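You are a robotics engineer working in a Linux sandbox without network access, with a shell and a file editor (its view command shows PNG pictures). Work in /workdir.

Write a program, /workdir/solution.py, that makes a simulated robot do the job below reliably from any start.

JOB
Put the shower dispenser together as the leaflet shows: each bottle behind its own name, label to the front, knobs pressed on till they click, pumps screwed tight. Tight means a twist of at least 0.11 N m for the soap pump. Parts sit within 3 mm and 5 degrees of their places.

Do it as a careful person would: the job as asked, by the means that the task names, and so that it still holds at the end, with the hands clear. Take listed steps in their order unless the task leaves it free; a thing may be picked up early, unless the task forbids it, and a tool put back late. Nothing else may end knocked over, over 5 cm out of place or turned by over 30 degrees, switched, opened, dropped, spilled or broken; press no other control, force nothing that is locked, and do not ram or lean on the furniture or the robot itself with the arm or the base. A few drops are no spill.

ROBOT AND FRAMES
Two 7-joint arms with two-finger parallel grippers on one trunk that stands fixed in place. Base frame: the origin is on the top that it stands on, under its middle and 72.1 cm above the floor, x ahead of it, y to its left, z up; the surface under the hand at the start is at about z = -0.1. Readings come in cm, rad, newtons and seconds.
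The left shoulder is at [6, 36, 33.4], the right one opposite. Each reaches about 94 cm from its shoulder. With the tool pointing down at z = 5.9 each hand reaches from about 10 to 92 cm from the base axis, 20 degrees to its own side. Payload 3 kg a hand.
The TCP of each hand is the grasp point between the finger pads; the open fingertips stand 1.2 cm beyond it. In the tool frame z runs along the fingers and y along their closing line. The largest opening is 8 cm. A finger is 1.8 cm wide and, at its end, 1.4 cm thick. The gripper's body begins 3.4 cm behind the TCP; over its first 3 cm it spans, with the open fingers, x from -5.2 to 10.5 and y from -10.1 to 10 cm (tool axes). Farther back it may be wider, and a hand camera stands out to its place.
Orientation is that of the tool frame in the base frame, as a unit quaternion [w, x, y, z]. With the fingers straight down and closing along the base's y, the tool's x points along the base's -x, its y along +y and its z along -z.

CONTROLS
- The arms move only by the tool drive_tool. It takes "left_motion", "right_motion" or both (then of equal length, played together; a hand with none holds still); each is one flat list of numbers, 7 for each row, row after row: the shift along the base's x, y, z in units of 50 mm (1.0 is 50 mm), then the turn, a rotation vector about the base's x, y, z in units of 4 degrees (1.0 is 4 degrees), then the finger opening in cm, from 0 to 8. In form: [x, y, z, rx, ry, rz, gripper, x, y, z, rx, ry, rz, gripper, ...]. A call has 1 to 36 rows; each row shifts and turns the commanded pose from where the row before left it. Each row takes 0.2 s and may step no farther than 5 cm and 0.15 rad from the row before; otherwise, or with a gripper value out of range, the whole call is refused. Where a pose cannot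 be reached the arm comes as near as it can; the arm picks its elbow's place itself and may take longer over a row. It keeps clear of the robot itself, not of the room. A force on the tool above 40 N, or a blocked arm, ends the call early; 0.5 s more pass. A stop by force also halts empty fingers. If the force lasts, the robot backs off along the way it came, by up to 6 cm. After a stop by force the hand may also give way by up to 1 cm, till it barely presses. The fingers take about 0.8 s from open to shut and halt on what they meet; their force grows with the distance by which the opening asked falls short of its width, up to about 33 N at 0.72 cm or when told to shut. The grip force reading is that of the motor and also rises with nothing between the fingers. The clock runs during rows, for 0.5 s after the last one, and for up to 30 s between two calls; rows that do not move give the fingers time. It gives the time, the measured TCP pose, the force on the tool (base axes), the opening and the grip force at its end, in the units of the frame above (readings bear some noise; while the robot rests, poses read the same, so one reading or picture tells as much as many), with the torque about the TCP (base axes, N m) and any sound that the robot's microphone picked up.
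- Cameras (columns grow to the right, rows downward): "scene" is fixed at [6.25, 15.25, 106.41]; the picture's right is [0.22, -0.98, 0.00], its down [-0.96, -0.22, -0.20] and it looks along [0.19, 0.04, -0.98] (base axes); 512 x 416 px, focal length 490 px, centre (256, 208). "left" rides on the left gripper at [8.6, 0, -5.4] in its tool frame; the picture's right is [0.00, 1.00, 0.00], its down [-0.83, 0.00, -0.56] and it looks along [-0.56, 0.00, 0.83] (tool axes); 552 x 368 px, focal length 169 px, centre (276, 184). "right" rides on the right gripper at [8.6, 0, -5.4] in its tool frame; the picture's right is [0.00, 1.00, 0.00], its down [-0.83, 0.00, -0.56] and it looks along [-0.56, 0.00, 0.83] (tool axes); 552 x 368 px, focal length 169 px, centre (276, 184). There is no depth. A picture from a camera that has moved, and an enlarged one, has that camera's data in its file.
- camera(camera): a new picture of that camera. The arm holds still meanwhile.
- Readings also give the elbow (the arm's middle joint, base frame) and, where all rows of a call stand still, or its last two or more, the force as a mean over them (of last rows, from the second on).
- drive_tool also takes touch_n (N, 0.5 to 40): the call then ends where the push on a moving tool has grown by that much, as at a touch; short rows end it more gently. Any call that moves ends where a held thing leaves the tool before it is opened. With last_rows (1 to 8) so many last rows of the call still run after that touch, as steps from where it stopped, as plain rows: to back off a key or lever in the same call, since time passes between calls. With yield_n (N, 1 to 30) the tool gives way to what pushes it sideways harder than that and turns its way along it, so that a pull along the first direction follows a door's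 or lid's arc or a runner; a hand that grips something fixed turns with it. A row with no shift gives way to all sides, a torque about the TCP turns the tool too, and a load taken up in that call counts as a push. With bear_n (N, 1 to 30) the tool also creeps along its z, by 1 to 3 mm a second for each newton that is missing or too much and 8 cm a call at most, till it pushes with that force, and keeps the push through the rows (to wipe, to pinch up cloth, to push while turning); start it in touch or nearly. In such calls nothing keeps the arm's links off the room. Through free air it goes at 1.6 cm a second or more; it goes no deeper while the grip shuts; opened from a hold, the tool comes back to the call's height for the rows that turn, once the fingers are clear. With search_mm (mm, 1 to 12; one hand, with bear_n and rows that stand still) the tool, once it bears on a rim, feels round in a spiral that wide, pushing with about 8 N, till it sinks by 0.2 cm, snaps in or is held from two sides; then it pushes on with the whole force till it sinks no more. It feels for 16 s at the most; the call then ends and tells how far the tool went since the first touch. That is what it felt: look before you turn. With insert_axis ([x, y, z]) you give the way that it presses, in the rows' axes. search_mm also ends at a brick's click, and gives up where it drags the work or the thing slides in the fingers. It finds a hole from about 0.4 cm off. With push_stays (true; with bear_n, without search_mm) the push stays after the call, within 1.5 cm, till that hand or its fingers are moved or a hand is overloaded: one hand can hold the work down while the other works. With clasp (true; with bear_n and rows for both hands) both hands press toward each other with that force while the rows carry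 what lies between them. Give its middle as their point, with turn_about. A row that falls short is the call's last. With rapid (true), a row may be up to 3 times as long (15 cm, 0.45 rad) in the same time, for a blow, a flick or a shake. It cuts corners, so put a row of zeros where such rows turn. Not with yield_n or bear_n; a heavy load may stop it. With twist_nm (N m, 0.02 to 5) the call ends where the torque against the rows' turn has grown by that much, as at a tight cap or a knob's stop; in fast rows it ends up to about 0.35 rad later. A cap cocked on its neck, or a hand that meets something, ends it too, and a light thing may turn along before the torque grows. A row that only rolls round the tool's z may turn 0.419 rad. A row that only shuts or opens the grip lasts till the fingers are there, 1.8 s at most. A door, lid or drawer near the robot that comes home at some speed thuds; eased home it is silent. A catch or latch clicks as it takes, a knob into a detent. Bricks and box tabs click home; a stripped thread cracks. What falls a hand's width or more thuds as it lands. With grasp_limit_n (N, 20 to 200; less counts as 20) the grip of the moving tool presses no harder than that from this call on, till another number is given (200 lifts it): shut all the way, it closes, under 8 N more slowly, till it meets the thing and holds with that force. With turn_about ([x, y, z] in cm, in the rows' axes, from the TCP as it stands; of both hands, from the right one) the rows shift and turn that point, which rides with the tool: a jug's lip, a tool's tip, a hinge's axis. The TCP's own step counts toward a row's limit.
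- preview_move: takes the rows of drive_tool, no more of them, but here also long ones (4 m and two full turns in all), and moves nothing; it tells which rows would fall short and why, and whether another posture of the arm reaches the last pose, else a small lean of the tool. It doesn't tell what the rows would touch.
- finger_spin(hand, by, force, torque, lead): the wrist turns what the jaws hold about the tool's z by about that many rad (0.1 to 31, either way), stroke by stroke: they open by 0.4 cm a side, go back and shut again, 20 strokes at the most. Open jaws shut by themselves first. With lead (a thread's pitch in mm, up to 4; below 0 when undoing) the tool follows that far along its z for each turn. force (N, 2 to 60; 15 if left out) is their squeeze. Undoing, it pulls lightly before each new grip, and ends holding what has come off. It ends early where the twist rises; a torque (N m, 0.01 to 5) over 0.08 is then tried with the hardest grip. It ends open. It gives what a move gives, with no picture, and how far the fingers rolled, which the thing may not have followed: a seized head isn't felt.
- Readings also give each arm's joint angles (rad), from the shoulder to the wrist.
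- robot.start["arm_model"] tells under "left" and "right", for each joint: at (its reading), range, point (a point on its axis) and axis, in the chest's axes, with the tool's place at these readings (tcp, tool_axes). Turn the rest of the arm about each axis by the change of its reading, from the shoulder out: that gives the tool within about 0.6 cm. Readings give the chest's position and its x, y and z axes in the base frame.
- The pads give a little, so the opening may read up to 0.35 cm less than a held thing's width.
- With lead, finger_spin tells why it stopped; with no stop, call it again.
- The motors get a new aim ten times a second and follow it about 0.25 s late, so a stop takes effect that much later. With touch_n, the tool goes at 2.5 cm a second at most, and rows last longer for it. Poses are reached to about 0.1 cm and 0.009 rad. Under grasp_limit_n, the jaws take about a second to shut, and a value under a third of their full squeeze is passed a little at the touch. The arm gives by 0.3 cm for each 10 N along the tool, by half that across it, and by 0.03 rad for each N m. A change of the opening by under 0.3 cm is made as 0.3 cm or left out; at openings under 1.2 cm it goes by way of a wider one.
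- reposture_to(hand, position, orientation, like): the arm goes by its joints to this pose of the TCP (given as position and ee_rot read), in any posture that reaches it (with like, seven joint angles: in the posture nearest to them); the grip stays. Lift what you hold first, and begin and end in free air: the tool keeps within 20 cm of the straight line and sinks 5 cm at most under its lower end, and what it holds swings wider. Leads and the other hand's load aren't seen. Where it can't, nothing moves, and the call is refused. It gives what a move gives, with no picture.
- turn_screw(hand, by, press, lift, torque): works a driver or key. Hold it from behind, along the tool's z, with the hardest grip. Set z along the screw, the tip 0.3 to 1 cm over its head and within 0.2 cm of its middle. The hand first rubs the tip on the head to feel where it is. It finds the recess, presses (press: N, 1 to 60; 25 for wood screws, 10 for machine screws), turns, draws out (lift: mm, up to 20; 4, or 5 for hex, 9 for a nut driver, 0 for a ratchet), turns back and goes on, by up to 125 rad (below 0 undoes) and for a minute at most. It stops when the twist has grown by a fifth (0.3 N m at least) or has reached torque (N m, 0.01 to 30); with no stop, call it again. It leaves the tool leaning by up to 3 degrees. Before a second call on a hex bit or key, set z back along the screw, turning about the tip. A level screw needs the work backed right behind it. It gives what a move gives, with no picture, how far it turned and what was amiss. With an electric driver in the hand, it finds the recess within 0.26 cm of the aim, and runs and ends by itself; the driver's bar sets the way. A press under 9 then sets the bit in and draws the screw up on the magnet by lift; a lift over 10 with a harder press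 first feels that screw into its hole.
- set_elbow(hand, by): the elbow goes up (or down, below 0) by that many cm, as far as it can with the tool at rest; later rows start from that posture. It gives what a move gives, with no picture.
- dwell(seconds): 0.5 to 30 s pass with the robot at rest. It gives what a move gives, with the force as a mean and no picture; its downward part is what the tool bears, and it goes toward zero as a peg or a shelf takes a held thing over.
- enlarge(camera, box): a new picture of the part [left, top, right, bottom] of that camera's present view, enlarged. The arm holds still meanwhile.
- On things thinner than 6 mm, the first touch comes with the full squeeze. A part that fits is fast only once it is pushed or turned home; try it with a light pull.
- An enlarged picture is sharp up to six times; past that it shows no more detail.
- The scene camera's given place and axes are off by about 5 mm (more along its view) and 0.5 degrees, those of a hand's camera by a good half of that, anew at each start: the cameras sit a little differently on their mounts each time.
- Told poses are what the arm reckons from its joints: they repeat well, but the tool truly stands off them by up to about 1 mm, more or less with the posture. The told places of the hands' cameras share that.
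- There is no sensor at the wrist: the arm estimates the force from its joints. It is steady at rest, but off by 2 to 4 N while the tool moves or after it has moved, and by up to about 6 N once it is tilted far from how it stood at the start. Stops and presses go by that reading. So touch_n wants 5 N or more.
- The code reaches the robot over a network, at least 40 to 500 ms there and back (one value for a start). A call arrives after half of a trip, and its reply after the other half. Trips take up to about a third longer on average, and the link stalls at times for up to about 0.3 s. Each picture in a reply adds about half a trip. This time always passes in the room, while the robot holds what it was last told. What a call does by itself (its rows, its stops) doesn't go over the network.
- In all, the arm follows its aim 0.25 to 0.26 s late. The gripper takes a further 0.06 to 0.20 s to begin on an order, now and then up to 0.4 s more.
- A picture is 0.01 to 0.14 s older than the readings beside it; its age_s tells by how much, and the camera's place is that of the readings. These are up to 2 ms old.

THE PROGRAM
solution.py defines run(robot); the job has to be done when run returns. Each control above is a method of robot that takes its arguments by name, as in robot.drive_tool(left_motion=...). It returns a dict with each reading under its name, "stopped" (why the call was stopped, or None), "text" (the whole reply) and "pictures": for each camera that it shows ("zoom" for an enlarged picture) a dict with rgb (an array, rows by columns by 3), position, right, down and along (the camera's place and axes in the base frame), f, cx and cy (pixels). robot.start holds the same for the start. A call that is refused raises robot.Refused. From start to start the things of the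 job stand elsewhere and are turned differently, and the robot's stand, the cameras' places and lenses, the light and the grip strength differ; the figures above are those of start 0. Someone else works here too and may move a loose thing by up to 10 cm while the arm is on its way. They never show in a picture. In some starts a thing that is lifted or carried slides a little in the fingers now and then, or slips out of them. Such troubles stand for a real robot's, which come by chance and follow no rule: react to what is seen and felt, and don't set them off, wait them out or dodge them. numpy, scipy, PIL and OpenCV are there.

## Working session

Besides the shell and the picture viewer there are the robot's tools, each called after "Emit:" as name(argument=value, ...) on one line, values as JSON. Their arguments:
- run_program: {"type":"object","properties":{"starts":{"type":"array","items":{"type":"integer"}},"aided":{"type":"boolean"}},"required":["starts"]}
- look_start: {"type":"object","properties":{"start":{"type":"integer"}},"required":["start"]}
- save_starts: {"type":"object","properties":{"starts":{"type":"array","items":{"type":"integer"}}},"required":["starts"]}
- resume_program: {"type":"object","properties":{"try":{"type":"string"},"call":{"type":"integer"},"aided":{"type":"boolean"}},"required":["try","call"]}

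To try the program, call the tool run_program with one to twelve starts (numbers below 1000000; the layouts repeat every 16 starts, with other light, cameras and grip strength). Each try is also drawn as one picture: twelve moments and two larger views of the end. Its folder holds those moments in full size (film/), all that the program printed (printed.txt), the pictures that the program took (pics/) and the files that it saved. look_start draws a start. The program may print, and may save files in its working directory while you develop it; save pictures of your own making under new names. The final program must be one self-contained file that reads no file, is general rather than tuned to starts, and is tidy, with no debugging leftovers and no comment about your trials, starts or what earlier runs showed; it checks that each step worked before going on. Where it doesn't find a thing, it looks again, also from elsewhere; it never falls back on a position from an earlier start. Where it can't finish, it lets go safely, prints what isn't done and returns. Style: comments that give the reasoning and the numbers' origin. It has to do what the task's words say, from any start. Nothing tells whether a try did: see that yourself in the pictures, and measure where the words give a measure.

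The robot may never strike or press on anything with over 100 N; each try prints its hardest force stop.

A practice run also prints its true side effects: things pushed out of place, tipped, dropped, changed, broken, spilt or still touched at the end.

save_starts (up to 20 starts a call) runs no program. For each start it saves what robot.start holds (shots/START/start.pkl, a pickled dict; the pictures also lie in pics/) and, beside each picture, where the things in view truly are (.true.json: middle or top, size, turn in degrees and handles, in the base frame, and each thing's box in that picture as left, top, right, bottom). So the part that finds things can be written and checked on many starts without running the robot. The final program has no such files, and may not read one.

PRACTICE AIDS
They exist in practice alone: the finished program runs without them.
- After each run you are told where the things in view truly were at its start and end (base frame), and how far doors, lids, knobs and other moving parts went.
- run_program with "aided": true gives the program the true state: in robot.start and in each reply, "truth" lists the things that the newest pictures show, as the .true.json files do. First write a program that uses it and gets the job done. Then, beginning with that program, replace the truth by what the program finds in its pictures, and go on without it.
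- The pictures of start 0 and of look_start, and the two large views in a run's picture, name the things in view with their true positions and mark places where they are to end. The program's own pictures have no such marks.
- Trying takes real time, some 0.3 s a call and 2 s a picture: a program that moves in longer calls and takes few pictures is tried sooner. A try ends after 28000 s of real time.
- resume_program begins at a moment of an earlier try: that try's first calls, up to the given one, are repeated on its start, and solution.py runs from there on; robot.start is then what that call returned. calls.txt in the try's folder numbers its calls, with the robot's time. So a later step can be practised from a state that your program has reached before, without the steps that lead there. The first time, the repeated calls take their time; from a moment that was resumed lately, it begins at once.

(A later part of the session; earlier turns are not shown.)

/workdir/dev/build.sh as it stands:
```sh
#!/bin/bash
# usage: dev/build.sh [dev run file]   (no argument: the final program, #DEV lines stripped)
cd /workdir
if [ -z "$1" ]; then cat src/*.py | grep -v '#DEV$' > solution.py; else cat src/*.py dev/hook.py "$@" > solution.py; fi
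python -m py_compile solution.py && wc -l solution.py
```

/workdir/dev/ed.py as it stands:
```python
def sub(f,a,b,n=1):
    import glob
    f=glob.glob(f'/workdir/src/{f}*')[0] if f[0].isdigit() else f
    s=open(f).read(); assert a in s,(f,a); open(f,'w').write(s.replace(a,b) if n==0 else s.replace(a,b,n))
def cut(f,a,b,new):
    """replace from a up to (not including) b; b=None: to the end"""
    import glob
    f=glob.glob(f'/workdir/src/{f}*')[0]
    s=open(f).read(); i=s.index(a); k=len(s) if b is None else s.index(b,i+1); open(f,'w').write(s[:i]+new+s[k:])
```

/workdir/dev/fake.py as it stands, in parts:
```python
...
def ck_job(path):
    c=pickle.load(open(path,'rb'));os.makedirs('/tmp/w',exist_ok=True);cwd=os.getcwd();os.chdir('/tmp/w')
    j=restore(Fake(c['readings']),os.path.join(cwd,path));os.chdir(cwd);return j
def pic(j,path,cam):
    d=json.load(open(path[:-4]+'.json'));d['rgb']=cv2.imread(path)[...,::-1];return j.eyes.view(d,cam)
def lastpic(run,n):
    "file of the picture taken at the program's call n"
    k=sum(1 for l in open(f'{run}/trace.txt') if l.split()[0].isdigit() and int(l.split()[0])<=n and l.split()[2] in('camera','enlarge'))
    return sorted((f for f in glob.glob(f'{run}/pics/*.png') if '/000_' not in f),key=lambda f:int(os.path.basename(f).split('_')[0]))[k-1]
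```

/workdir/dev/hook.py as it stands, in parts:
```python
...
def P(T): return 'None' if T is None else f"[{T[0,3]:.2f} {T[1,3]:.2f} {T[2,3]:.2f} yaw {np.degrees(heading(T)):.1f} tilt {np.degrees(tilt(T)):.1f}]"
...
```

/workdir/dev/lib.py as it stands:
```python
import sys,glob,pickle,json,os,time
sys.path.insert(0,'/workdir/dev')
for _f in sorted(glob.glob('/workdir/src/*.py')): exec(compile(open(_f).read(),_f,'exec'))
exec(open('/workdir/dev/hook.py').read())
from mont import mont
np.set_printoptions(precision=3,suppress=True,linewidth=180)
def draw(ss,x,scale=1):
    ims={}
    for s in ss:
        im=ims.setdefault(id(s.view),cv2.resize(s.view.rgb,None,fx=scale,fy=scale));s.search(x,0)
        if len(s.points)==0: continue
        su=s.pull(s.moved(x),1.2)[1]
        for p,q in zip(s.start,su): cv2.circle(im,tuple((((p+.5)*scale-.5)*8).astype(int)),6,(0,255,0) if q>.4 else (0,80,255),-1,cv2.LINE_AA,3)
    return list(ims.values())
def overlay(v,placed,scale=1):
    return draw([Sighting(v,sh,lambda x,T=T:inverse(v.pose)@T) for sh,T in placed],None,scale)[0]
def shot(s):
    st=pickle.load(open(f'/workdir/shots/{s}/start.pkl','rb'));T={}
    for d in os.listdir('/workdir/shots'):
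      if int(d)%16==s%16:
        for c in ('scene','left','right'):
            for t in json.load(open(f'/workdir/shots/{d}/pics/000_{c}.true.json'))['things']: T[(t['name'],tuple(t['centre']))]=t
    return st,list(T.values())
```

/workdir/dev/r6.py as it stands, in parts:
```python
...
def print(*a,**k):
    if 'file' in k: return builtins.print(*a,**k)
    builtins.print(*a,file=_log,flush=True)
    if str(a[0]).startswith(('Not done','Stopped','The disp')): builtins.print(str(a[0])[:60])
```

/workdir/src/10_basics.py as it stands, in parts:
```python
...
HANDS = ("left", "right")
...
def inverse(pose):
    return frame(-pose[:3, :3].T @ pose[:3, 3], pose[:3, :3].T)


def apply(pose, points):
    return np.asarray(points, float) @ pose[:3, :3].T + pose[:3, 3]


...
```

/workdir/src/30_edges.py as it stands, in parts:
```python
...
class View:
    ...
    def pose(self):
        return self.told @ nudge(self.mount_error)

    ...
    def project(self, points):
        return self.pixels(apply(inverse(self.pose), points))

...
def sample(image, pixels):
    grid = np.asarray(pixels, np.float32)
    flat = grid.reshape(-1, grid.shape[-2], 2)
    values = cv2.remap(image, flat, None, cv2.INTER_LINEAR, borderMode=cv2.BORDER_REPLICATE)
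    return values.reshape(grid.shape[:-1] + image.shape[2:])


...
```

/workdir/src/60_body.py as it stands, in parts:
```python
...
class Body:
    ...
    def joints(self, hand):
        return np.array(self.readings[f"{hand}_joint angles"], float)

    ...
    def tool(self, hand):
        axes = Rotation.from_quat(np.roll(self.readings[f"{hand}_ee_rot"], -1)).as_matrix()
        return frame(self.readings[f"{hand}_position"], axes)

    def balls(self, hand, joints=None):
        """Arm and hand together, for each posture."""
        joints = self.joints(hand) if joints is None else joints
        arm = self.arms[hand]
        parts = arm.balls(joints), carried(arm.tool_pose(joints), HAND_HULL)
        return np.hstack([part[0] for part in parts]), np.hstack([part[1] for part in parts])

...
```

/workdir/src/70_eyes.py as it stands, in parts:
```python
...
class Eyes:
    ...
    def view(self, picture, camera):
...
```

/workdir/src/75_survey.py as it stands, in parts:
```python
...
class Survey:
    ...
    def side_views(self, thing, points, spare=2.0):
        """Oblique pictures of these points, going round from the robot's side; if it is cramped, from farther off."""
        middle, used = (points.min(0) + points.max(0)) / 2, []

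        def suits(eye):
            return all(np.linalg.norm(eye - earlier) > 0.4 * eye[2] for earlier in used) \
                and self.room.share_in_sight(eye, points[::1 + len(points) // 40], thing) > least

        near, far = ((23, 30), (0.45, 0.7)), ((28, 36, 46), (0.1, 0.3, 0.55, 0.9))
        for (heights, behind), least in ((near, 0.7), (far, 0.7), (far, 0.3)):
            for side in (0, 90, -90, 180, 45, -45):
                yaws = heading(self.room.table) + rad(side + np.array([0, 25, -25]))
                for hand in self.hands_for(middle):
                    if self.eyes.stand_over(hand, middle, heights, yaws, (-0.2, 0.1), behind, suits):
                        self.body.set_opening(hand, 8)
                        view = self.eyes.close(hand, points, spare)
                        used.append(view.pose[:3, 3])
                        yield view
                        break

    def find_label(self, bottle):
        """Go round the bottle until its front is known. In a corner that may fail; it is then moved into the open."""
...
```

```bash
cd /workdir/dev && cat > /tmp/t.py <<'EOF'
from fake import *
run='../runs/059_start3013'
j=ck_job(run+'/ck_t510.pkl')
f=lastpic(run,510);print(f)
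print([l for l in open(run+'/trace.txt') if l.split()[0]=='510'])
for h in HANDS:
    print(h,P(j.body.tool(h)),j.body.joints(h))
b=j.kit.bottles[2]
for cam in HANDS:
    v=pic(j,f,cam)
    pts=apply(b.last_pose,b.shape.corners)
    print(cam,v.robot.mean(),sample(v.robot.astype(np.uint8),v.project(pts)).mean())
    for h in HANDS:
        c,r=j.body.arms[h].balls(j.body.joints(h))
        print(h,np.round(np.c_[apply(inverse(v.pose),c[0]),r],1)[:16].tolist())
EOF
PYTHONPATH=$PYTHONPATH:. python /tmp/t.py
```

```text
../runs/059_start3013/pics/558_zoom.png
["510 None enlarge {'camera': 'right', 'box': [231, 153, 323, 215]} -> None F None M None w None None \n"]
left [54.85 18.19 48.00 yaw 160.0 tilt 179.8] [ 0.365 -0.133 -0.016  1.843  0.     1.429  0.   ]
right [2.66 -43.67 42.01 yaw -113.6 tilt 168.4] [-1.845 -1.464 -0.052  2.738 -0.03   2.066 -3.016]
left 0.989081206679269 1.0
left [[28.6, 55.7, 73.2, 6.0], [28.3, 51.9, 69.3, 6.5], [28.2, 49.1, 66.5, 6.5], [27.9, 45.2, 62.6, 6.0], [29.0, 53.3, 60.9, 6.5], [29.9, 59.6, 58.8, 6.2], [30.6, 63.1, 55.3, 6.0], [31.1, 65.9, 52.5, 6.0], [28.7, 68.4, 47.4, 6.0], [23.9, 69.5, 41.1, 5.6], [24.1, 72.3, 43.9, 5.8], [24.3, 75.1, 46.7, 5.8], [24.5, 77.9, 49.6, 5.6], [18.0, 78.5, 42.5, 6.0], [12.7, 78.9, 41.1, 6.0], [6.8, 78.6, 41.9, 6.0]]
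right [[7.1, 3.2, 20.3, 6.0], [1.7, 3.7, 20.8, 6.5], [-2.3, 4.1, 21.2, 6.5], [-7.7, 4.6, 21.7, 6.0], [-2.3, 9.6, 25.7, 6.5], [1.4, 13.9, 29.1, 6.2], [2.1, 17.7, 32.2, 6.0], [2.6, 20.8, 34.7, 6.0], [1.4, 26.8, 35.6, 6.0], [-1.8, 34.1, 34.7, 5.6], [2.2, 33.6, 34.5, 5.8], [6.1, 33.2, 34.2, 5.8], [10.1, 32.7, 34.0, 5.6], [5.1, 36.2, 26.6, 6.0], [3.7, 35.8, 21.3, 6.0], [3.1, 33.1, 16.0, 6.0]]
right 0.9789648314429742 1.0
left [[28.9, 55.5, 74.1, 6.0], [28.6, 51.7, 70.2, 6.5], [28.5, 48.9, 67.3, 6.5], [28.3, 45.0, 63.4, 6.0], [29.3, 53.1, 61.7, 6.5], [30.2, 59.4, 59.7, 6.2], [30.8, 63.0, 56.2, 6.0], [31.3, 65.8, 53.4, 6.0], [28.8, 68.3, 48.3, 6.0], [24.0, 69.4, 42.0, 5.6], [24.3, 72.2, 44.9, 5.8], [24.4, 75.0, 47.7, 5.8], [24.7, 77.8, 50.6, 5.6], [18.1, 78.4, 43.5, 6.0], [12.9, 78.8, 42.1, 6.0], [6.9, 78.4, 43.0, 6.0]]
right [[7.7, 3.2, 20.8, 6.0], [2.2, 3.7, 21.3, 6.5], [-1.8, 4.0, 21.7, 6.5], [-7.2, 4.5, 22.3, 6.0], [-1.9, 9.5, 26.2, 6.5], [1.9, 13.8, 29.7, 6.2], [2.5, 17.6, 32.9, 6.0], [3.0, 20.7, 35.4, 6.0], [1.8, 26.7, 36.3, 6.0], [-1.4, 33.9, 35.4, 5.6], [2.5, 33.5, 35.2, 5.8], [6.5, 33.1, 34.9, 5.8], [10.5, 32.6, 34.7, 5.6], [5.4, 36.2, 27.3, 6.0], [4.1, 35.8, 22.0, 6.0], [3.4, 33.1, 16.7, 6.0]]
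```

```bash
cd /workdir/dev && python - <<'EOF'
from ed import *
sub('75','''                        used.append(view.pose[:3, 3])
                        yield view
                        break
''','''                        used.append(view.pose[:3, 3])
                        if sample(view.robot.astype(np.uint8), view.project(points)).mean() < 0.8:
                            yield view      # else an arm hides them
                        break
''')
EOF
cat /workdir/src/60_*.py
```

```text
# ---------------------------------------------------------------------------
# Moving
# ---------------------------------------------------------------------------

class Trouble(Exception):
    """A step did not work out. The job then looks again and repeats it."""


class NoWay(Trouble):
    """A move cannot be made; nothing has been touched."""


class Bump(Trouble):
    """A move through what should be free air has been stopped."""


def other_than(hand):
    return HANDS[hand == "left"]


def between(one, other, share):
    twist = turn_vector(other[:3, :3] @ one[:3, :3].T)
    return frame(one[:3, 3] + share * (other[:3, 3] - one[:3, 3]), turn(share * twist) @ one[:3, :3])


def bulge(points):
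    """How far a path strays from an even, straight one between its ends."""
    return np.linalg.norm(points - np.linspace(points[0], points[-1], len(points)), axis=1).max()


def load_balls(shape, grip):
    """Balls over a held part's surface, in the tool frame."""
    points = np.unique(np.round(shape.points / 1.5), axis=0, return_index=True)[1]
    return np.c_[apply(grip, shape.points[points]), np.full(len(points), 0.3)]


class Body:
    """The robot, with its latest readings. It knows the room and keeps the arms clear of it."""

    WALL_GAP = 2.5          # the walls are known to about 1.5 cm
    TRAVEL_GAP = 2.5        # between a travelling hand, or its load, and other things
    ARM_GAP = 9.0           # between the two arms: reposture_to wants about 8 cm ...
    NEAR_GAP = 4.5          # ... and drive_tool about 4
    BUMP = 12.0             # N: twice what the force estimate may be off by in a tilting move

    def __init__(self, robot, room):
        self.robot, self.room = robot, room
        self.readings = dict(robot.start)
        self.arms = {hand: Arm(robot.start, hand) for hand in HANDS}
        self.asked = {hand: 8.0 for hand in HANDS}      # the opening that each hand was last told
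        self.load = {hand: None for hand in HANDS}      # (thing, its pose in the tool frame)
        self.trail = {hand: [] for hand in HANDS}       # tool poses that lead back to travelling height
        self.fixed = [(STAND, np.eye(4)), (BOOM, BOOM_POSE)] \
            + [(FOOT, shift(*arm.shoulder[:2])) for arm in self.arms.values()]
        self.fixed_blocks = Blocks(self.fixed)
        self.feet = {hand: Blocks([foot]) for hand, foot in zip(HANDS, self.fixed[2:])}
        self.random = np.random.default_rng(0)
        self.still = True
        self.catches = 0        # how many knobs have been heard to snap on, and not to pop off again

    def call(self, control, **arguments):
        try:
            reply = getattr(self.robot, control)(**arguments)
        except self.robot.Refused as refusal:
            raise NoWay(f"{control} was refused: {refusal}") from None
        self.readings.update(reply)
        self.still = control == "dwell"
        heard = "".join(line for line in reply["text"].splitlines() if line.startswith("heard"))
        self.catches += heard.count("snap") - heard.count("pop")
        for hand, load in self.load.items():
            if load:
                part, grip = load
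                part.pose = self.tool(hand) @ grip
                empty = self.opening(hand) < 0.5 * part.width_at(inverse(grip))
                if empty or "left the tool" in (reply["stopped"] or ""):
                    self.load[hand] = None
                    part.lose()
                    raise Trouble(f"the {part.name} slipped out of the fingers")
        return reply

    def settle(self):
        """The arm creeps on by about half a millimetre after a move."""
        if not self.still:
            self.call("dwell", seconds=0.5)

    def joints(self, hand):
        return np.array(self.readings[f"{hand}_joint angles"], float)

    def opening(self, hand):
        return self.readings[f"{hand}_gripper_width"]

    def force(self, hand):
        return np.array(self.readings[f"{hand}_ft_force"], float)

    def tool(self, hand):
        axes = Rotation.from_quat(np.roll(self.readings[f"{hand}_ee_rot"], -1)).as_matrix()
        return frame(self.readings[f"{hand}_position"], axes)

    def balls(self, hand, joints=None):
        """Arm and hand together, for each posture."""
        joints = self.joints(hand) if joints is None else joints
        arm = self.arms[hand]
        parts = arm.balls(joints), carried(arm.tool_pose(joints), HAND_HULL)
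        return np.hstack([part[0] for part in parts]), np.hstack([part[1] for part in parts])

    # -- clearance ----------------------------------------------------------

    def tool_gaps(self, poses, balls, blocks, floor=0.0):
        """Gaps from balls that ride on the tool to the table, to the things on it and to the robot's fixed parts."""
        centres, radii = carried(poses, balls)
        above = (centres[..., 2] - radii).min(1) - self.room.level - floor
        return np.array([above, blocks.gap(centres, radii), self.fixed_blocks.gap(centres, radii)])

    def tool_gap(self, poses, balls, blocks, floor=0.0):
        return self.tool_gaps(poses, balls, blocks, floor).min(0)

    def travel_slack(self, poses, balls, blocks):
        return self.tool_gap(poses, balls, blocks, self.room.cruise) - self.TRAVEL_GAP

    def arm_slack(self, hand, joints, blocks, travelling):
        return self.arm_slacks(hand, joints, blocks, travelling).min(0)

    def arm_slacks(self, hand, joints, blocks, travelling):
        """How much more room than needed the arm has from walls, things and the robot's own parts."""
        arm = self.arms[hand]
        centres, radii = self.balls(hand, joints)
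        links = np.r_[arm.ball_links, np.full(len(HAND_HULL), 7)]

        def of(first, last):
            chosen = (links >= first) & (links <= last)
            return centres[:, chosen], radii[chosen]

        outer = of(2, 6)
        body = carried(arm.tool_pose(joints), HAND_BALLS)
        foot = self.feet[other_than(hand)]
        shoulder = self.arms[other_than(hand)].shoulder[None, None], np.array([10.0])
        return np.array([self.room.wall_gap(*of(2, 7)) - self.WALL_GAP,
                         (outer[0][..., 2] - outer[1]).min(1) - travelling * self.room.cruise - 2,
                         blocks.gap(*of(2, 5)) - 1.5, blocks.gap(*of(6, 6)) - 0.3,
                         self.fixed_blocks.gap(*outer) - 1.5, self.fixed_blocks.gap(*body) - 2.3,
                         foot.gap(*outer, 13.0) - (self.ARM_GAP if travelling else self.NEAR_GAP),
                         ball_gap(of(2, 7), shoulder) - travelling * self.ARM_GAP,
                         foot.gap(*body, 8.0) - (self.NEAR_GAP if travelling else 3.0),
                         ball_gap(of(0, 1), of(5, 6)) - 1, ball_gap(of(0, 3), body) - 1.5])

    def travel_balls(self, hand):
        balls = [HAND_BALLS, finger_balls(self.opening(hand))]
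        if self.load[hand]:
            balls.append(load_balls(self.load[hand][0].shape, self.load[hand][1]))
        return np.vstack(balls)

    def surroundings(self, *but):
        return self.room.blocks([*but, *(load[0] for load in self.load.values() if load)])

    # -- choosing postures ----------------------------------------------------

    def strain(self, hand, joints, slack):
        return self.arms[hand].awkwardness(joints) + 0.25 * np.maximum(3 - slack, 0) ** 2

    def follow(self, hand, lines, blocks, travelling=True):
        """The best postures along each line of tool poses: (costs, joints). No way costs infinity."""
        arm, lines = self.arms[hand], np.array(lines)
        costs, chosen = np.full(len(lines), np.inf), np.zeros(lines.shape[:2] + (7,))
        if not len(lines):
            return costs, chosen
        if len(lines) > 100:    # in lots, to spare memory
            lots = [self.follow(hand, lines[k:k + 100], blocks, travelling) for k in range(0, len(lines), 100)]
            return tuple(np.concatenate(column) for column in zip(*lots))
        seeds = [np.vstack([self.joints(hand), arm.seeds(line[0], 0 if travelling else 10, self.random)])
                 for line in lines]
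        owner = np.repeat(np.arange(len(lines)), len(seeds[0]))
        path, cost = np.vstack(seeds)[:, None], np.zeros(len(owner))
        for k in range(lines.shape[1]):
            joints, good = arm.solve(lines[owner, k], path[:, -1])
            if k:
                good &= np.abs(joints - path[:, -1])[:, :6].max(1) < 0.7
            if not good.any():
                return costs, chosen
            slack = np.full(len(good), -1.0)
            slack[good] = self.arm_slack(hand, joints[good], blocks, travelling)
            cost = np.maximum(cost, self.strain(hand, joints, slack))
            good = slack > 0
            path, cost, owner = np.hstack([path, joints[:, None]])[good], cost[good], owner[good]
            if not good.any():
                return costs, chosen
        cost += 0.1 * np.abs(path[:, -1] - self.joints(hand)).max(1)
        for k in np.argsort(-cost):
            costs[owner[k]], chosen[owner[k]] = cost[k], path[k, 1:]
        return costs, chosen

    def dips(self, hand, goals, heights, openings, blocks):
        """Like follow, for going straight up from each tool pose among the things."""
        costs, chosen = np.full(len(goals), np.inf), np.zeros((len(goals), 2, 7))
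        poses = np.repeat(goals[:, None], 2 + int(max(heights) / 2), 1)
        poses[..., 2, 3] += np.linspace(0, heights, poses.shape[1]).T

        def gaps(lines, balls):
            return self.tool_gap(lines.reshape(-1, 4, 4), balls, blocks).reshape(len(lines), -1).min(1)

        body, fingers = gaps(poses, HAND_BALLS), np.zeros(len(goals))
        for opening in set(openings):
            fingers[openings == opening] = gaps(poses[openings == opening], finger_balls(opening))
        free = (body > 0.5) & (fingers > 0)
        costs[free], chosen[free] = self.follow(hand, poses[free][:, [0, -1]], blocks, False)
        return costs + np.maximum(1.8 - body, 0), chosen

    def way_out(self, hand, joints, pairs):
        """Postures, joined by straight tool moves, from one among the things to one fit for travel; or None.

        pairs: balls that ride on the tool, each lot with the blocks that it has to keep off."""
        arm, ways, count = self.arms[hand], [(0.0, [joints])], 150
        both, blocks = np.vstack([balls for balls, _ in pairs]), pairs[0][1]

        def gaps(poses):
            return np.min([self.tool_gap(poses, *pair) for pair in pairs], 0)

        least_gap = min(0.8, gaps(arm.tool_pose(joints))[0] - 0.1)
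        least_slack = min(0.0, self.arm_slack(hand, joints, blocks, False)[0] - 0.1)
        # Straight up if that is roomy; else random legs, each round going on from the best ends so far.
        for tries in (4, count, count, count):
            parents = self.random.integers(len(ways), size=tries)
            now, cost = np.array([ways[k][1][-1] for k in parents]), np.array([ways[k][0] for k in parents])
            starts = arm.tool_pose(now)
            wild = self.random.uniform(0, 1, (tries, 1)) * (np.arange(tries)[:, None] > 3)
            moves, twists = wild * self.random.normal(0, 8, (tries, 3)), wild * self.random.normal(0, 0.3, (tries, 3))
            centres, radii = carried(starts, both)
            short = self.room.level + self.room.cruise + self.TRAVEL_GAP - (centres[..., 2] - radii).min(1)
            stretch = 1 + wild[:, 0] * np.where(np.arange(tries) % 3 == 2, -1, 0.25)
            moves[:, 2] = (np.maximum(short, 0) + 2.5) * stretch
            moves[:4, 2] += (0, 2, 4, 6)
            cost += 0.03 * np.linalg.norm(moves, axis=1) + 0.5 * np.linalg.norm(twists, axis=1)
            alive = np.arange(tries)
            for share in np.linspace(0.1, 1, 10):
                poses = starts[alive]
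                poses[:, :3, :3] = Rotation.from_rotvec(share * twists[alive]).as_matrix() @ poses[:, :3, :3]
                poses[:, :3, 3] += share * moves[alive]
                moved, good = arm.solve(poses, now[alive], rounds=12)
                slack, gap = self.arm_slack(hand, moved, blocks, False), gaps(poses)
                good &= (np.abs(moved - now[alive]).max(1) < 0.3) & (slack > least_slack) & (gap > least_gap)
                now[alive] = moved
                cost[alive] += 0.1 * (self.strain(hand, moved, slack) + 2 * np.maximum(2 - gap, 0))
                alive = alive[good]
                if not len(alive):
                    break
            else:
                slack = np.minimum(self.arm_slack(hand, now[alive], blocks, True),
                                   self.travel_slack(arm.tool_pose(now[alive]), both, blocks))
                if slack.max() > 0:
                    k = min(alive[slack > 0], key=lambda k: cost[k] + 0.5 * arm.awkwardness(now[k]))
                    return ways[parents[k]][1] + [now[k]]
                best = alive[np.argsort(cost[alive] - 0.3 * slack)[:8]]
                ways = ways[:1] + [(cost[k], ways[parents[k]][1] + [now[k]]) for k in best]
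        return None

    def free_steps(self, hand, poses, blocks, balls):
        """How many of these tool poses, which lead on from the present one, the arm can pass through."""
        arm, joints = self.arms[hand], [self.joints(hand)]
        for pose in poses:
            reached, good = arm.solve(pose, joints[-1:])
            if not good[0]:
                break
            joints.append(reached[0])
        joints = np.array(joints)
        slacks = np.array([self.arm_slack(hand, joints, blocks, False),
                           self.tool_gap(arm.tool_pose(joints), balls, blocks) - 0.8,
                           ball_gap(self.balls(hand, joints), self.balls(other_than(hand))) - self.NEAR_GAP])
        return int(np.cumprod(np.all(slacks >= np.minimum(slacks[:, :1] - 0.1, 0), 0)).sum()) - 1

    def is_free(self, hand, goal):
        """Whether the tool, with its load, can go straight from here to a pose close by."""
        poses = [between(self.tool(hand), goal, k / 6) for k in range(1, 7)]
        return self.free_steps(hand, poses, self.surroundings(), self.travel_balls(hand)) == len(poses)

    def can_glide(self, hand, poses):
        """Ask the robot itself whether it can go through these poses, since its own limits are what counts."""
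        rows = []
        for here, there in zip([self.tool(hand), *poses], poses):
            leg = np.r_[(there[:3, 3] - here[:3, 3]) / 5, np.degrees(turn_vector(there[:3, :3] @ here[:3, :3].T)) / 4]
            rows += [*(leg / 4).tolist(), self.asked[hand]] * 4
        text = self.robot.preview_move(**{f"{hand}_motion": rows})["text"]
        if "fall short" in text: print('   preview', text[:260]) #DEV
        return "fall short" not in text

    # -- moves ----------------------------------------------------------------

    def swing(self, hand, route, splits=3):
        """Go along a route. False if the arm took another posture on the way, for which the rest wasn't planned."""
        for joints in route:
            halves = [(self.joints(hand) + joints) / 2, joints]
            poses = self.arms[hand].tool_pose(np.linspace(self.joints(hand), joints, 20))
            # reposture_to is free to choose its way and knows no walls; short legs leave it little choice.
            tilting = np.linalg.norm(np.diff(poses[:, 2, :3], axis=0), axis=1).sum()
            if max(tilting, *np.abs(joints - self.joints(hand))[1:6]) > 0.6 or bulge(poses[:, :3, 3]) > 6:
                as_planned = self.swing(hand, halves, splits)
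            else:
                try:
                    self.call("reposture_to", hand=hand, position=poses[-1, :3, 3].tolist(), like=joints.tolist(),
                              orientation=np.roll(Rotation.from_matrix(poses[-1, :3, :3]).as_quat(), 1).tolist())
                    as_planned = True
                    if np.abs(self.joints(hand) - joints).max() > 0.3: print('   POSTURE', joints, self.joints(hand)) #DEV
                except NoWay:
                    # A leg that the robot refuses may yet go in shorter ones.
                    if not splits:
                        raise
                    as_planned = self.swing(hand, halves, splits - 1)
            if self.readings["stopped"]:
                raise Bump(self.readings["stopped"])
            if not as_planned or (np.abs(self.joints(hand) - joints).max() > 0.3 and joints is not route[-1]):
                return False
        return True

    def make_way(self, hand, passing, working, thorough):
        """Take the other arm away if it is near postures that this one will travel through or work in."""
        idle = other_than(hand)
        centres, radii = self.balls(hand, np.array([*passing, *working]))
        margins = np.array([self.ARM_GAP] * len(passing) + [self.NEAR_GAP] * len(working))
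        swept = centres.reshape(1, -1, 3), (margins[:, None] + radii).ravel()
        now = ball_gap(self.balls(idle), swept)[0]
        if now > 2:
            return
        foot = shift(*self.arms[idle].shoulder[:2])
        spots = [[foot @ spin(z=bearing) @ shift(out, 0, high) @ pointing_down(0)]
                 for bearing in rad(np.arange(-100, 101, 20)) for out in (32, 42, 52) for high in (34, 48)]
        costs, joints = self.follow(idle, spots, self.surroundings())
        gaps, beside = np.array([[ball_gap(self.balls(idle, posture), other)[0] for other in (swept, self.balls(hand))]
                                 for posture in joints[:, 0]]).T
        costs = np.where((gaps > now + 0.5) & (beside > self.ARM_GAP),
                         costs - 0.3 * np.minimum(gaps, 16) - 2 * np.minimum(gaps, 2), np.inf)
        for rank, k in enumerate(np.argsort(costs)[:6]):
            route = np.isfinite(costs[k]) and Router(self, idle, joints[k, 0]).route(thorough and rank > 3)
            with contextlib.suppress(NoWay):
                if route and self.swing(idle, route):
                    return

    def travel(self, hand, goal, then=(), thorough=False):
        """Go through free air to a posture. then: postures that will follow, which need room too."""
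        for either in HANDS:
            self.rise(either)
        for _ in range(5):
            route = Router(self, hand, goal, alone=True).route(thorough)
            if route:
                legs = zip([self.joints(hand)] + route, route)
                self.make_way(hand, [joints for leg in legs for joints in np.linspace(*leg, 10)], then, thorough)
                route = Router(self, hand, goal).route(thorough, route[:-1])
            if not route:
                break
            if self.swing(hand, route):
                return
        raise NoWay(f"no clear way for the {hand} arm")

    def descend(self, hand, poses):
        """Go in among the things, slowly enough to stop at a touch, and remember the way back."""
        for pose in poses:
            self.trail[hand].append(self.tool(hand))
            self.glide(hand, pose, touch_n=self.BUMP)
        self.trail[hand].append(self.tool(hand))

    def rise(self, hand):
        """Go back the way the hand came, and on until hand and load are fit for travel."""
        trail, self.trail[hand] = self.trail[hand], []
        if trail and trail[-1][2, 3] > self.tool(hand)[2, 3] + 0.2:
            # No part weighs near 12 N, so a load that pulls back that hard is caught on something.
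            if self.step(hand, UP * (trail[-1][2, 3] - self.tool(hand)[2, 3]), touch_n=self.BUMP)["stopped"] \
                    and self.load[hand]:
                raise Trouble(f"the {self.release(hand).name} is stuck")
        for pose in trail[::-1]:
            if apart(pose, self.tool(hand)) > 0.5 or angle_between(pose, self.tool(hand)) > 0.05:
                if not self.gets_to(hand, pose):
                    break
        for _ in range(4):
            balls, blocks = self.travel_balls(hand), self.surroundings()
            if self.travel_slack(self.tool(hand)[None], balls, blocks)[0] >= -0.5:
                return
            way = self.way_out(hand, self.joints(hand), [(balls, blocks)])
            poses = self.arms[hand].tool_pose(way[1:]) if way else [shift(z=3.0) @ self.tool(hand)]
            all(self.gets_to(hand, pose, touch_n=self.BUMP) for pose in poses)

    def gets_to(self, hand, goal, **options):
        """A straight move that may fail."""
        stopped = self.step_to(hand, goal, **options)["stopped"]
        return not stopped and apart(self.tool(hand), goal) < 1.0 and angle_between(self.tool(hand), goal) < 0.1

    def step(self, hand, move=(0, 0, 0), twist=(0, 0, 0), speed=12.0, rate=0.6, wait=0, **options):
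        """Shift (cm) and turn (rad) the tool evenly, at speed cm/s or rate rad/s; then wait some rows."""
        count = int(np.ceil(max(np.linalg.norm(move) / speed, np.linalg.norm(twist) / rate, 0.1) / 0.2))
        count = min(count, 36 - wait)
        row = [*np.divide(move, 5 * count), *np.degrees(twist) / (4 * count), self.asked[hand]]
        rows = row * count + [0, 0, 0, 0, 0, 0, self.asked[hand]] * wait
        return self.call("drive_tool", **{f"{hand}_motion": [float(v) for v in rows]}, **options)

    def step_to(self, hand, goal, **options):
        here = self.tool(hand)
        return self.step(hand, goal[:3, 3] - here[:3, 3], turn_vector(goal[:3, :3] @ here[:3, :3].T), **options)

    def glide(self, hand, goal, **options):
        """A straight move that should meet nothing."""
        reply = self.step_to(hand, goal, **options)
        if reply["stopped"]:
            raise Bump(reply["stopped"])
        if apart(self.tool(hand), goal) > 1.0:
            raise Trouble(f"the {hand} hand fell short of its goal")

    def glide_exactly(self, hand, goal, within=0.04):
        """One move ends up to a millimetre off; small further ones take up the rest."""
        for _ in range(3):
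            self.glide(hand, goal, speed=4.0, wait=2)
            if apart(self.tool(hand), goal) < within and angle_between(self.tool(hand), goal) < within / 8:
                break

    def set_opening(self, hand, width, **options):
        self.asked[hand] = float(np.clip(width, 0, 8))
        return self.step(hand, **options)

    def release(self, hand, spare=1.0):
        """Let go of the load, and return it."""
        (part, grip), self.load[hand] = self.load[hand], None
        self.set_opening(hand, max(part.span_at(inverse(grip)), self.opening(hand)) + spare, wait=3)
        return part
```

```bash
cd /workdir && cat src/62_*.py src/79_*.py
```

```text
class Router:
    """Finds postures from an arm's present one to a goal, such that even joint moves between them are clear."""

    def __init__(self, body, hand, goal, alone=False):
        self.body, self.hand, self.arm, self.random = body, hand, body.arms[hand], body.random
        self.blocks, self.balls = body.surroundings(), body.travel_balls(hand)
        self.other = None if alone else body.balls(other_than(hand))
        self.lean = 20      # degrees; a load is kept as upright as the arm allows, lest it shift
        self.nodes = np.array([body.joints(hand), goal])
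        self.ends = self.arm.tool_pose(self.nodes)
        self.cramped = self.slacks(self.nodes)[:, None] - 0.4
        self.known = {}

    def slacks(self, joints):
        body, poses = self.body, self.arm.tool_pose(joints)
        rows = [*body.tool_gaps(poses, self.balls, self.blocks, body.room.cruise) - body.TRAVEL_GAP,
                *body.arm_slacks(self.hand, joints, self.blocks, True)]
        if self.other:
            rows += [ball_gap(body.balls(self.hand, joints), self.other) - body.ARM_GAP,
                     ball_gap(carried(poses, self.balls[len(HAND_BALLS):]), self.other) - body.NEAR_GAP]
        if body.load[self.hand]:
            upright = poses[:, 2, :3] @ body.load[self.hand][1][:3, 2]
            rows.append((self.lean - np.degrees(np.arccos(np.clip(upright, -1, 1)))) / 10)
        return np.array(rows)

    def allows(self, joints):
        """Each kind of gap may be as tight as it is at an end; those to table and things only near that end."""
        away = np.linalg.norm(self.arm.tool_pose(joints)[:, None, :3, 3] - self.ends[:, :3, 3], axis=2)
        least = self.cramped + 0.25 * away * (np.arange(len(self.cramped)) < 2)[:, None, None]
        return np.all(self.slacks(joints) >= np.minimum(least.min(2), 0), 0)

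    def is_clear(self, one, other):
        steps = np.linspace(one, other, 3 + int(np.abs(other - one).max() / 0.04))
        tips = self.arm.tool_pose(steps)[:, :3, 3]
        # reposture_to itself allows the tool 20 cm off the straight line and 5 cm under its ends.
        return bulge(tips) < 15 and tips[:, 2].min() > min(tips[[0, -1], 2]) - 3 and self.allows(steps).all()

    def through(self, more):
        """The shortest route through the postures so far and these, or None. Legs are checked as they are needed."""
        self.nodes = nodes = np.vstack([self.nodes, *more])
        lengths = 1 + np.linalg.norm(nodes[:, None] - nodes, axis=2) + 0.2 * self.arm.awkwardness(nodes)
        for _ in range(150):
            for (i, j), good in self.known.items():
                if not good:
                    lengths[i, j] = lengths[j, i] = np.inf
            before = dijkstra(lengths, indices=1, return_predecessors=True)[1]
            if before[0] < 0:
                break
            order = [0]
            while order[-1] != 1:
                order.append(before[order[-1]])
            legs = [tuple(sorted(leg)) for leg in zip(order, order[1:])]
            self.known.update({leg: self.is_clear(*nodes[list(leg)]) for leg in legs if leg not in self.known})
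            if all(self.known[leg] for leg in legs):
                return list(nodes[order[1:]])
        return None

    def detours(self, spread):
        """Roomy postures with the tool up to about spread cm beside and above the straight way."""
        arm, random, (start, goal) = self.arm, self.random, self.nodes[:2]
        shares = np.r_[0, 0, 1, 1, random.uniform(0, 1, 40)]
        poses = [shift(*random.normal(0, spread, 2) * (0 < share < 1), random.uniform(2, 10 + spread))
                 @ between(*self.ends, share) for share in shares]
        seeds = start + shares[:, None] * (goal - start)
        for pose, seeded in zip(poses, arm.tool_pose(seeds)):
            # Turn about the vertical the way the joints do, which need not be the short way.
            gap = seeded[:2, :3] @ pose[:2, :3].T
            pose[:3, :3] = turn(UP * np.arctan2(gap[1, 0] - gap[0, 1], np.trace(gap))) @ pose[:3, :3]
        seeds = np.clip(seeds + random.normal(0, spread / 50, seeds.shape), arm.low + 0.1, arm.high - 0.1)
        # Out of a tight corner it helps to move some joints before the others.
        mixed = np.where(random.uniform(size=(spread - 4, 7)) < 0.5, start, goal)
        swung = [np.r_[one[0], other[1:]] for one, other in ((start, goal), (goal, start)) if spread == 12]
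        joints = np.vstack([arm.solve(np.array(poses), seeds, spare=0.1)[0], seeds[:spread - 4], mixed, *swung])
        return joints[np.all(self.slacks(joints) > 0.3, 0)]

    def explore(self):
        """Grow a tree of short legs from each end until the two meet. Returns the postures that join the ends."""
        arm, random, weights = self.arm, self.random, np.array([1, 1, 0.7, 0.7, 0.4, 0.4, 0.15])
        nodes, parents, trees = self.nodes[:2], [-1, -1], np.array([0, 1])
        for tree in (0, 1) * 25:
            own, others = np.flatnonzero(trees == tree), np.flatnonzero(trees != tree)
            gaps = np.linalg.norm((nodes[others, None] - nodes[own]) * weights, axis=2).min(1)
            sought = others[np.argsort(gaps * random.uniform(1, 2, len(gaps)))[:8]]
            astray = nodes[random.choice(len(nodes), 24)] + random.normal(0, 0.9, (24, 7))
            aims = np.vstack([nodes[sought], np.clip(astray, arm.low + 0.15, arm.high - 0.15)])
            near = own[np.linalg.norm((aims[:, None] - nodes[own]) * weights, axis=2).argmin(1)]
            shares = np.minimum(0.8 / np.abs((aims - nodes[near]) * weights).max(1, keepdims=True), 1)
            steps = np.linspace(nodes[near], nodes[near] + shares * (aims - nodes[near]), 17, axis=1)[:, 1:]
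            free = np.cumprod(self.allows(steps.reshape(-1, 7)).reshape(len(aims), -1), 1).sum(1)
            for k, aim in enumerate(sought):
                if shares[k] == 1 and free[k] == 16:
                    chain = [near[k], aim]
                    for node in chain:
                        chain += [parents[node]] * (parents[node] > 1)
                    return nodes[chain]
            grown = np.flatnonzero(free > 4)
            nodes = np.vstack([nodes, steps[grown, np.where(free[grown] == 16, 15, free[grown] - 3)]])
            parents, trees = [*parents, *near[grown].tolist()], np.r_[trees, [tree] * len(grown)]
        return []

    def route(self, thorough=False, hints=()):
        """The route, or None. A thorough search also finds winding ones, such as round the camera's boom."""
        route = self.through(hints)
        for spread, self.lean in ((4, 20), (12, 20), (20, 40), (30, 60), (30, 90)):
            route = route or self.through(self.detours(spread))
        if thorough and not route:
            self.nodes, self.known = self.nodes[:2], {}
            route = self.through(hints) or self.through(self.explore()) or self.through(self.explore())
        return route


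# ---------------------------------------------------------------------------
# Fitting parts to the caddy
# ---------------------------------------------------------------------------

class Fitting:
    GIVE = np.array([0.015, 0.015, 0.03])       # cm by which the arm yields to a newton
    OVERRUN = 0.5       # rad past the thread's end: plain to see, yet the nozzle stays clear of the fingers

    def __init__(self, handling):
        self.handling, self.survey = handling, handling.survey
        self.kit, self.eyes, self.body = handling.kit, handling.eyes, handling.body

    def fit(self, hand):
        """Seat the load, make it fast if it is a knob or a pump, and let go. False if it can't get there."""
        part = self.body.load[hand][0]
        seats = self.kit.free_seats(part)
        try:
            seat = seats[self.handling.bring(hand, [self.kit.caddy.pose @ seat for seat in seats])]
        except NoWay:
            return False
        self.aim(hand)
        work = {DISH: self.lay_in, KNOB: self.press_on, PUMP: self.set_on}.get(part.shape, self.slide_in)
        work(hand, part, seat)
        self.body.release(hand, self.handling.LOOSE)
        return True

    def fasten(self, part):
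        """Come back to a knob or a pump that is in its place, but still loose."""
        handling = self.handling
        hand, hold = handling.approach(part, handling.picks(part))
        self.survey.measure_caddy(hand)
        if part.shape is PUMP:
            handling.grip(hand, part, hold)
            self.screw(hand, part)
            self.body.release(hand, handling.LOOSE)
        else:
            # Shut fingertips on its top cannot slide along it, as a grip can.
            self.body.set_opening(hand, 0, wait=3)
            tips = frame(apply(part.pose, (0, 0, KNOB_HIGH + 0.5)), self.body.tool(hand)[:3, :3])
            self.body.glide_exactly(hand, tips @ shift(z=-FINGERTIP))
            self.press(hand, part, self.body.force(hand), self.body.catches)

    def check(self, part):
        """See whether the part is in its seat, and fast if it has to be."""
        view, fast = self.survey.view_seated(part), part.clicked or part.shape is not KNOB
        if part.shape is PUMP:
            lag = self.survey.nozzle_lag(part, view)
            self.turn(part, -lag)
            print('   lag', round(lag, 2), 'turned', round(part.turned, 2)) #DEV
            fast = lag > self.OVERRUN / 3
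        if not self.survey.is_in_seat(part, view):
            part.doubts += 1
            # A second look may clear the doubt. If not, what isn't fast yet is treated as if it had been dropped.
            if part.doubts % 2 == 0 and not (part.clicked or part.turned):
                part.seat = None
                part.lose()
            raise Trouble(f"the {part.name} does not look properly seated")
        part.done, part.doubts = fast, 0

    def aim(self, hand):
        """Measure load and caddy with one camera in one posture, so that their errors cancel."""
        body, caddy, here = self.body, self.kit.caddy, self.body.tool(hand)

        def shown(tool):
            return self.eyes.share_past_load(hand, tool, apply(caddy.pose, CADDY.points[::5]))

        if body.load[hand][0].shape in (BAR, DISH):
            # These hide what they go onto, so the hand steps aside, best to the front, till a quarter of that shows.
            front = -here[:3, 1] * np.sign(here[:3, 1] @ caddy.pose[:3, 1])
            asides = [frame(side * front + back * here[:3, 0] * (1, 1, 0) + up * UP) @ here
                      for side in (5, -5, 3, 10, -10, 15) for up in (1.5, 6, 12) for back in (3, 0)]
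            asides.sort(key=lambda aside: -min(shown(aside), 0.25))
            body.step_to(hand, next((aside for aside in asides if body.is_free(hand, aside)), here), speed=4.0)
        if shown(body.tool(hand)) > 0.08:
            self.survey.measure_caddy(hand)
        if apart(body.tool(hand), here) > 1:
            body.glide(hand, here, speed=4.0)
        self.handling.measure_grip(hand)

    def slide_in(self, hand, part, seat):
        caddy = self.kit.caddy.pose
        asides = [0.14 * side * caddy[:3, axis] for axis in (1, 0) for side in (-1, 1)]     # there is 1 mm of play
        self.handling.lower_into(hand, caddy @ seat, part.entry + 0.4, asides)
        self.kit.put(part, seat)

    # -- the dish -----------------------------------------------------------------

    def feel(self, hand, way):
        """Creep this way until the load touches, and ease off again. False if it meets nothing."""
        touched = self.body.step(hand, way, speed=0.3, touch_n=6.0)["stopped"]
        print('   felt', P(inverse(self.kit.caddy.pose @ shift(0, DISH_Y, FLOOR)) @ self.kit.dish.pose), self.body.force(hand), bool(touched), [(t['centre'], t.get('tilt'), t.get('foot_top_z')) for t in self.body.readings.get('truth', []) if 'dish' in t['name']]) #DEV
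        self.body.step(hand, -0.06 * unit(way), speed=0.3)
        return bool(touched)

    def lay_in(self, hand, dish, seat):
        """The dish has under 1 mm of play, less than the camera may be off by, so it is put in by touch.

        It comes down clear of the wall behind it, to just over the 0.7 cm lip, and is brought up to that wall.
        The end that is farther from the fingers is let down on the lip, and drops in when the other is pushed home."""
        handling, caddy = self.handling, self.kit.caddy.pose
        end = np.copysign(1, (self.body.tool(hand) - dish.pose)[:3, 3] @ caddy[:3, 0])
        out = caddy @ shift(-0.35 * end, -0.5) @ seat
        handling.hold_at(hand, shift(z=dish.entry + 0.4) @ out)
        if handling.lower(hand, shift(z=0.85) @ out, beyond=0) > 0.4:
            raise Trouble("the dish met something on its way down")
        self.feel(hand, 0.9 * caddy[:3, 1])
        for _ in range(3):
            if handling.lower(hand, caddy @ seat, speed=0.5) > 0.55:
                self.feel(hand, 0.6 * caddy[:3, 1])
            elif not self.feel(hand, 0.9 * end * caddy[:3, 0]):
                break
            elif handling.lower(hand, caddy @ seat, speed=0.5) < handling.HOME:
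                return self.kit.put(dish, seat)
        raise Trouble("the dish did not go down into its place")

    # -- knobs ------------------------------------------------------------------

    def press(self, hand, knob, unloaded, catches):
        """Push down step by step until it clicks, up to a third over the 25 N that such a fit may take."""
        body = self.body
        for _ in range(18):
            push = body.force(hand) - unloaded
            print('   press', body.tool(hand)[:3, 3], push, body.catches) #DEV
            if body.catches > catches or push[2] > 31:
                break
            # It needs a straight push, and a stretched arm strays sideways as it presses.
            body.step(hand, (*(self.GIVE * push)[:2], -0.13), speed=0.7)
        body.step(hand, self.GIVE * (body.force(hand) - unloaded), speed=2.5)
        knob.clicked = body.catches > catches
        print('   eased', body.tool(hand)[:3, 3], body.force(hand) - unloaded, body.catches) #DEV

    def press_on(self, hand, knob, seat):
        body, goal = self.body, self.kit.caddy.pose @ seat
        self.handling.hold_at(hand, shift(z=knob.entry + 0.3) @ goal)
        unloaded, catches = body.force(hand), body.catches
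        # Its bore is a sliding fit that takes about 10 N. If it bears on the pin's tip, the hand feels round.
        if self.handling.lower(hand, goal, force=12.0, speed=0.6) > 1.0:
            body.step(hand, wait=3, bear_n=10.0, search_mm=4.0, insert_axis=[0.0, 0.0, -1.0])
            print('   FELT', P(inverse(goal) @ knob.pose)) #DEV
            if knob.pose[2, 3] > goal[2, 3] + 1.0:
                raise Trouble("the knob did not find its pin")
        self.kit.put(knob, seat)
        self.press(hand, knob, unloaded, catches)

    # -- pumps --------------------------------------------------------------------

    def set_on(self, hand, pump, seat):
        handling = self.handling
        handling.hold_at(hand, shift(z=pump.entry + 0.4) @ self.kit.caddy.pose @ seat)
        if handling.lower(hand, shift(z=2.0) @ self.kit.caddy.pose @ seat, beyond=0, speed=2.5) > 0.5:
            raise Trouble("the pump's tube did not go into the bottle")
        self.aim(hand)
        # It is not rubbed round on the neck, since a rocking bottle levers the bar against the knobs.
        asides = [(0.12 * x, 0.12 * y, 0) for x, y in itertools.product((0, 1, -1), repeat=2)][1:]
        handling.lower_into(hand, self.kit.caddy.pose @ seat, 1.5, sorted(asides, key=np.linalg.norm), speed=1.0)
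        self.kit.put(pump, seat)
        pump.turned = 0.0
        self.screw(hand, pump)

    def turn(self, pump, angle):
        """Note that the pump has gone on down its thread."""
        pump.turned += angle
        self.kit.put(pump, pump.seat @ shift(z=-LEAD * angle / (2 * np.pi)) @ spin(z=-angle))

    def room_to_turn(self, hand, pump, way):
        """How far the hand can go round the pump: clockwise (way 1), which tightens, or back (-1)."""
        body, arm, axis = self.body, self.body.arms[hand], frame(pump.pose[:3, 3])
        here = body.tool(hand)
        most = abs((arm.high if way * arm.roll_sign > 0 else arm.low)[6] - body.joints(hand)[6]) - 0.2
        if tilt(here) < np.pi - 0.1:
            most = min(most, 0.65)      # a leaning hand would swing the whole arm round
        poses = [axis @ spin(z=-way * angle) @ inverse(axis) @ here for angle in np.arange(0.1, most, 0.1)]
        return 0.1 * body.free_steps(hand, poses, body.surroundings(pump), HAND_BALLS)

    def shift_grip(self, hand, pump):
        """Let go, pass over the nozzle, and take the head again with the wrist wound back."""
        body = self.body
        body.release(hand, self.handling.GAPE)
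        body.step(hand, 2.4 * UP, speed=5.0)
        above = shift(z=2.4) @ pump.pose @ pump.holds[0][1]
        skew = heading(body.tool(hand)) - heading(above)
        if tilt(body.tool(hand)) < np.pi - 0.05:
            body.glide(hand, above @ spin(z=-skew), speed=4.0)
        # The nozzle may point to either side of the hand, so the holds are half a turn apart.
        back = self.room_to_turn(hand, pump, -1)
        back -= (skew + back) % np.pi
        if back < 0.3:
            raise Trouble("the hand has no room to turn the pump")
        body.step(hand, twist=back * UP, rate=1.5)
        self.handling.grip(hand, pump, pump.holds[0][1] @ spin(z=-skew - back))

    def screw(self, hand, pump):
        """Turn the pump to its thread's end and on, so that the fingers, at their full grip, slip round its head.

        That takes about 0.4 N m, and it shows afterwards as a lag of the nozzle. The torque estimate is off by
        0.2 N m, too much to tell 0.11 by, so it only guards against a much harder stop."""
        body = self.body
        body.trail[hand].clear()        # it won't lead back from where the wrist ends up
        end = THREAD if pump.turned < THREAD else pump.turned + np.pi
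        while pump.turned < end + self.OVERRUN - 0.05:
            # The overrun is made slowly and in one grip.
            last = pump.turned > end - 0.25
            wanted = end + (self.OVERRUN if last else -0.15) - pump.turned
            leaning = pump.turned > 0 and tilt(body.tool(hand)) < np.pi - 0.1
            if leaning or self.room_to_turn(hand, pump, 1) < (wanted if last else 0.3):
                self.shift_grip(hand, pump)
            angle, before = min(self.room_to_turn(hand, pump, 1), wanted), body.tool(hand)
            # The thread takes the collar under a light push.
            push = {"bear_n": 5.0} if pump.turned == 0 or end > THREAD else {}
            stopped = body.step(hand, -UP * LEAD * angle / (2 * np.pi), -angle * UP,
                                rate=0.3 if last or end > THREAD else 0.74, twist_nm=0.8 if last else 0.5,
                                turn_about=(pump.pose - before)[:3, 3].tolist(), **push)["stopped"]
            angle = (heading(before) - heading(body.tool(hand)) + 0.3) % (2 * np.pi) - 0.3
            print('   turned', round(pump.turned + angle, 2), stopped, P(inverse(self.kit.caddy.pose) @ pump.pose), body.force(hand), body.readings[f'{hand}_ft_torque']) #DEV
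            self.turn(pump, angle)
            if stopped or angle < 0.05:
                break
```

```bash
cd /workdir && dev/build.sh dev/r0.py && python -c "import ast;ast.parse(open('solution.py').read())" && wc -l solution.py && cat dev/chk.sh && df -h /workdir | tail -1
```

```text
3069 solution.py
3069 solution.py
#!/bin/bash
# contact summary of runs
for r in "$@"; do echo "$r: leant $(grep -c 'leant on' $r/trace.txt) max $(grep -o 'up to [0-9]* N' $r/trace.txt | sort -k3 -n | tail -1) $(grep -o 'hardest press[^|]*' $r/trace.txt | tail -1 | cut -d: -f2) refused $(grep -c REFUSED $r/trace.txt) posture $(grep -c POSTURE $r/log.txt) felt $(grep -c FELT $r/log.txt) beside $(grep -c BESIDE $r/log.txt) heard $(grep -o 'heard: [a-z ,]*' $r/trace.txt | sort | uniq -c | tr -s ' \n' ' ' | sed 's/heard: //g') $(grep cpu $r/log.txt | cut -c1-7)"; done
/dev/vda        252G   16G   66G  20% /
```

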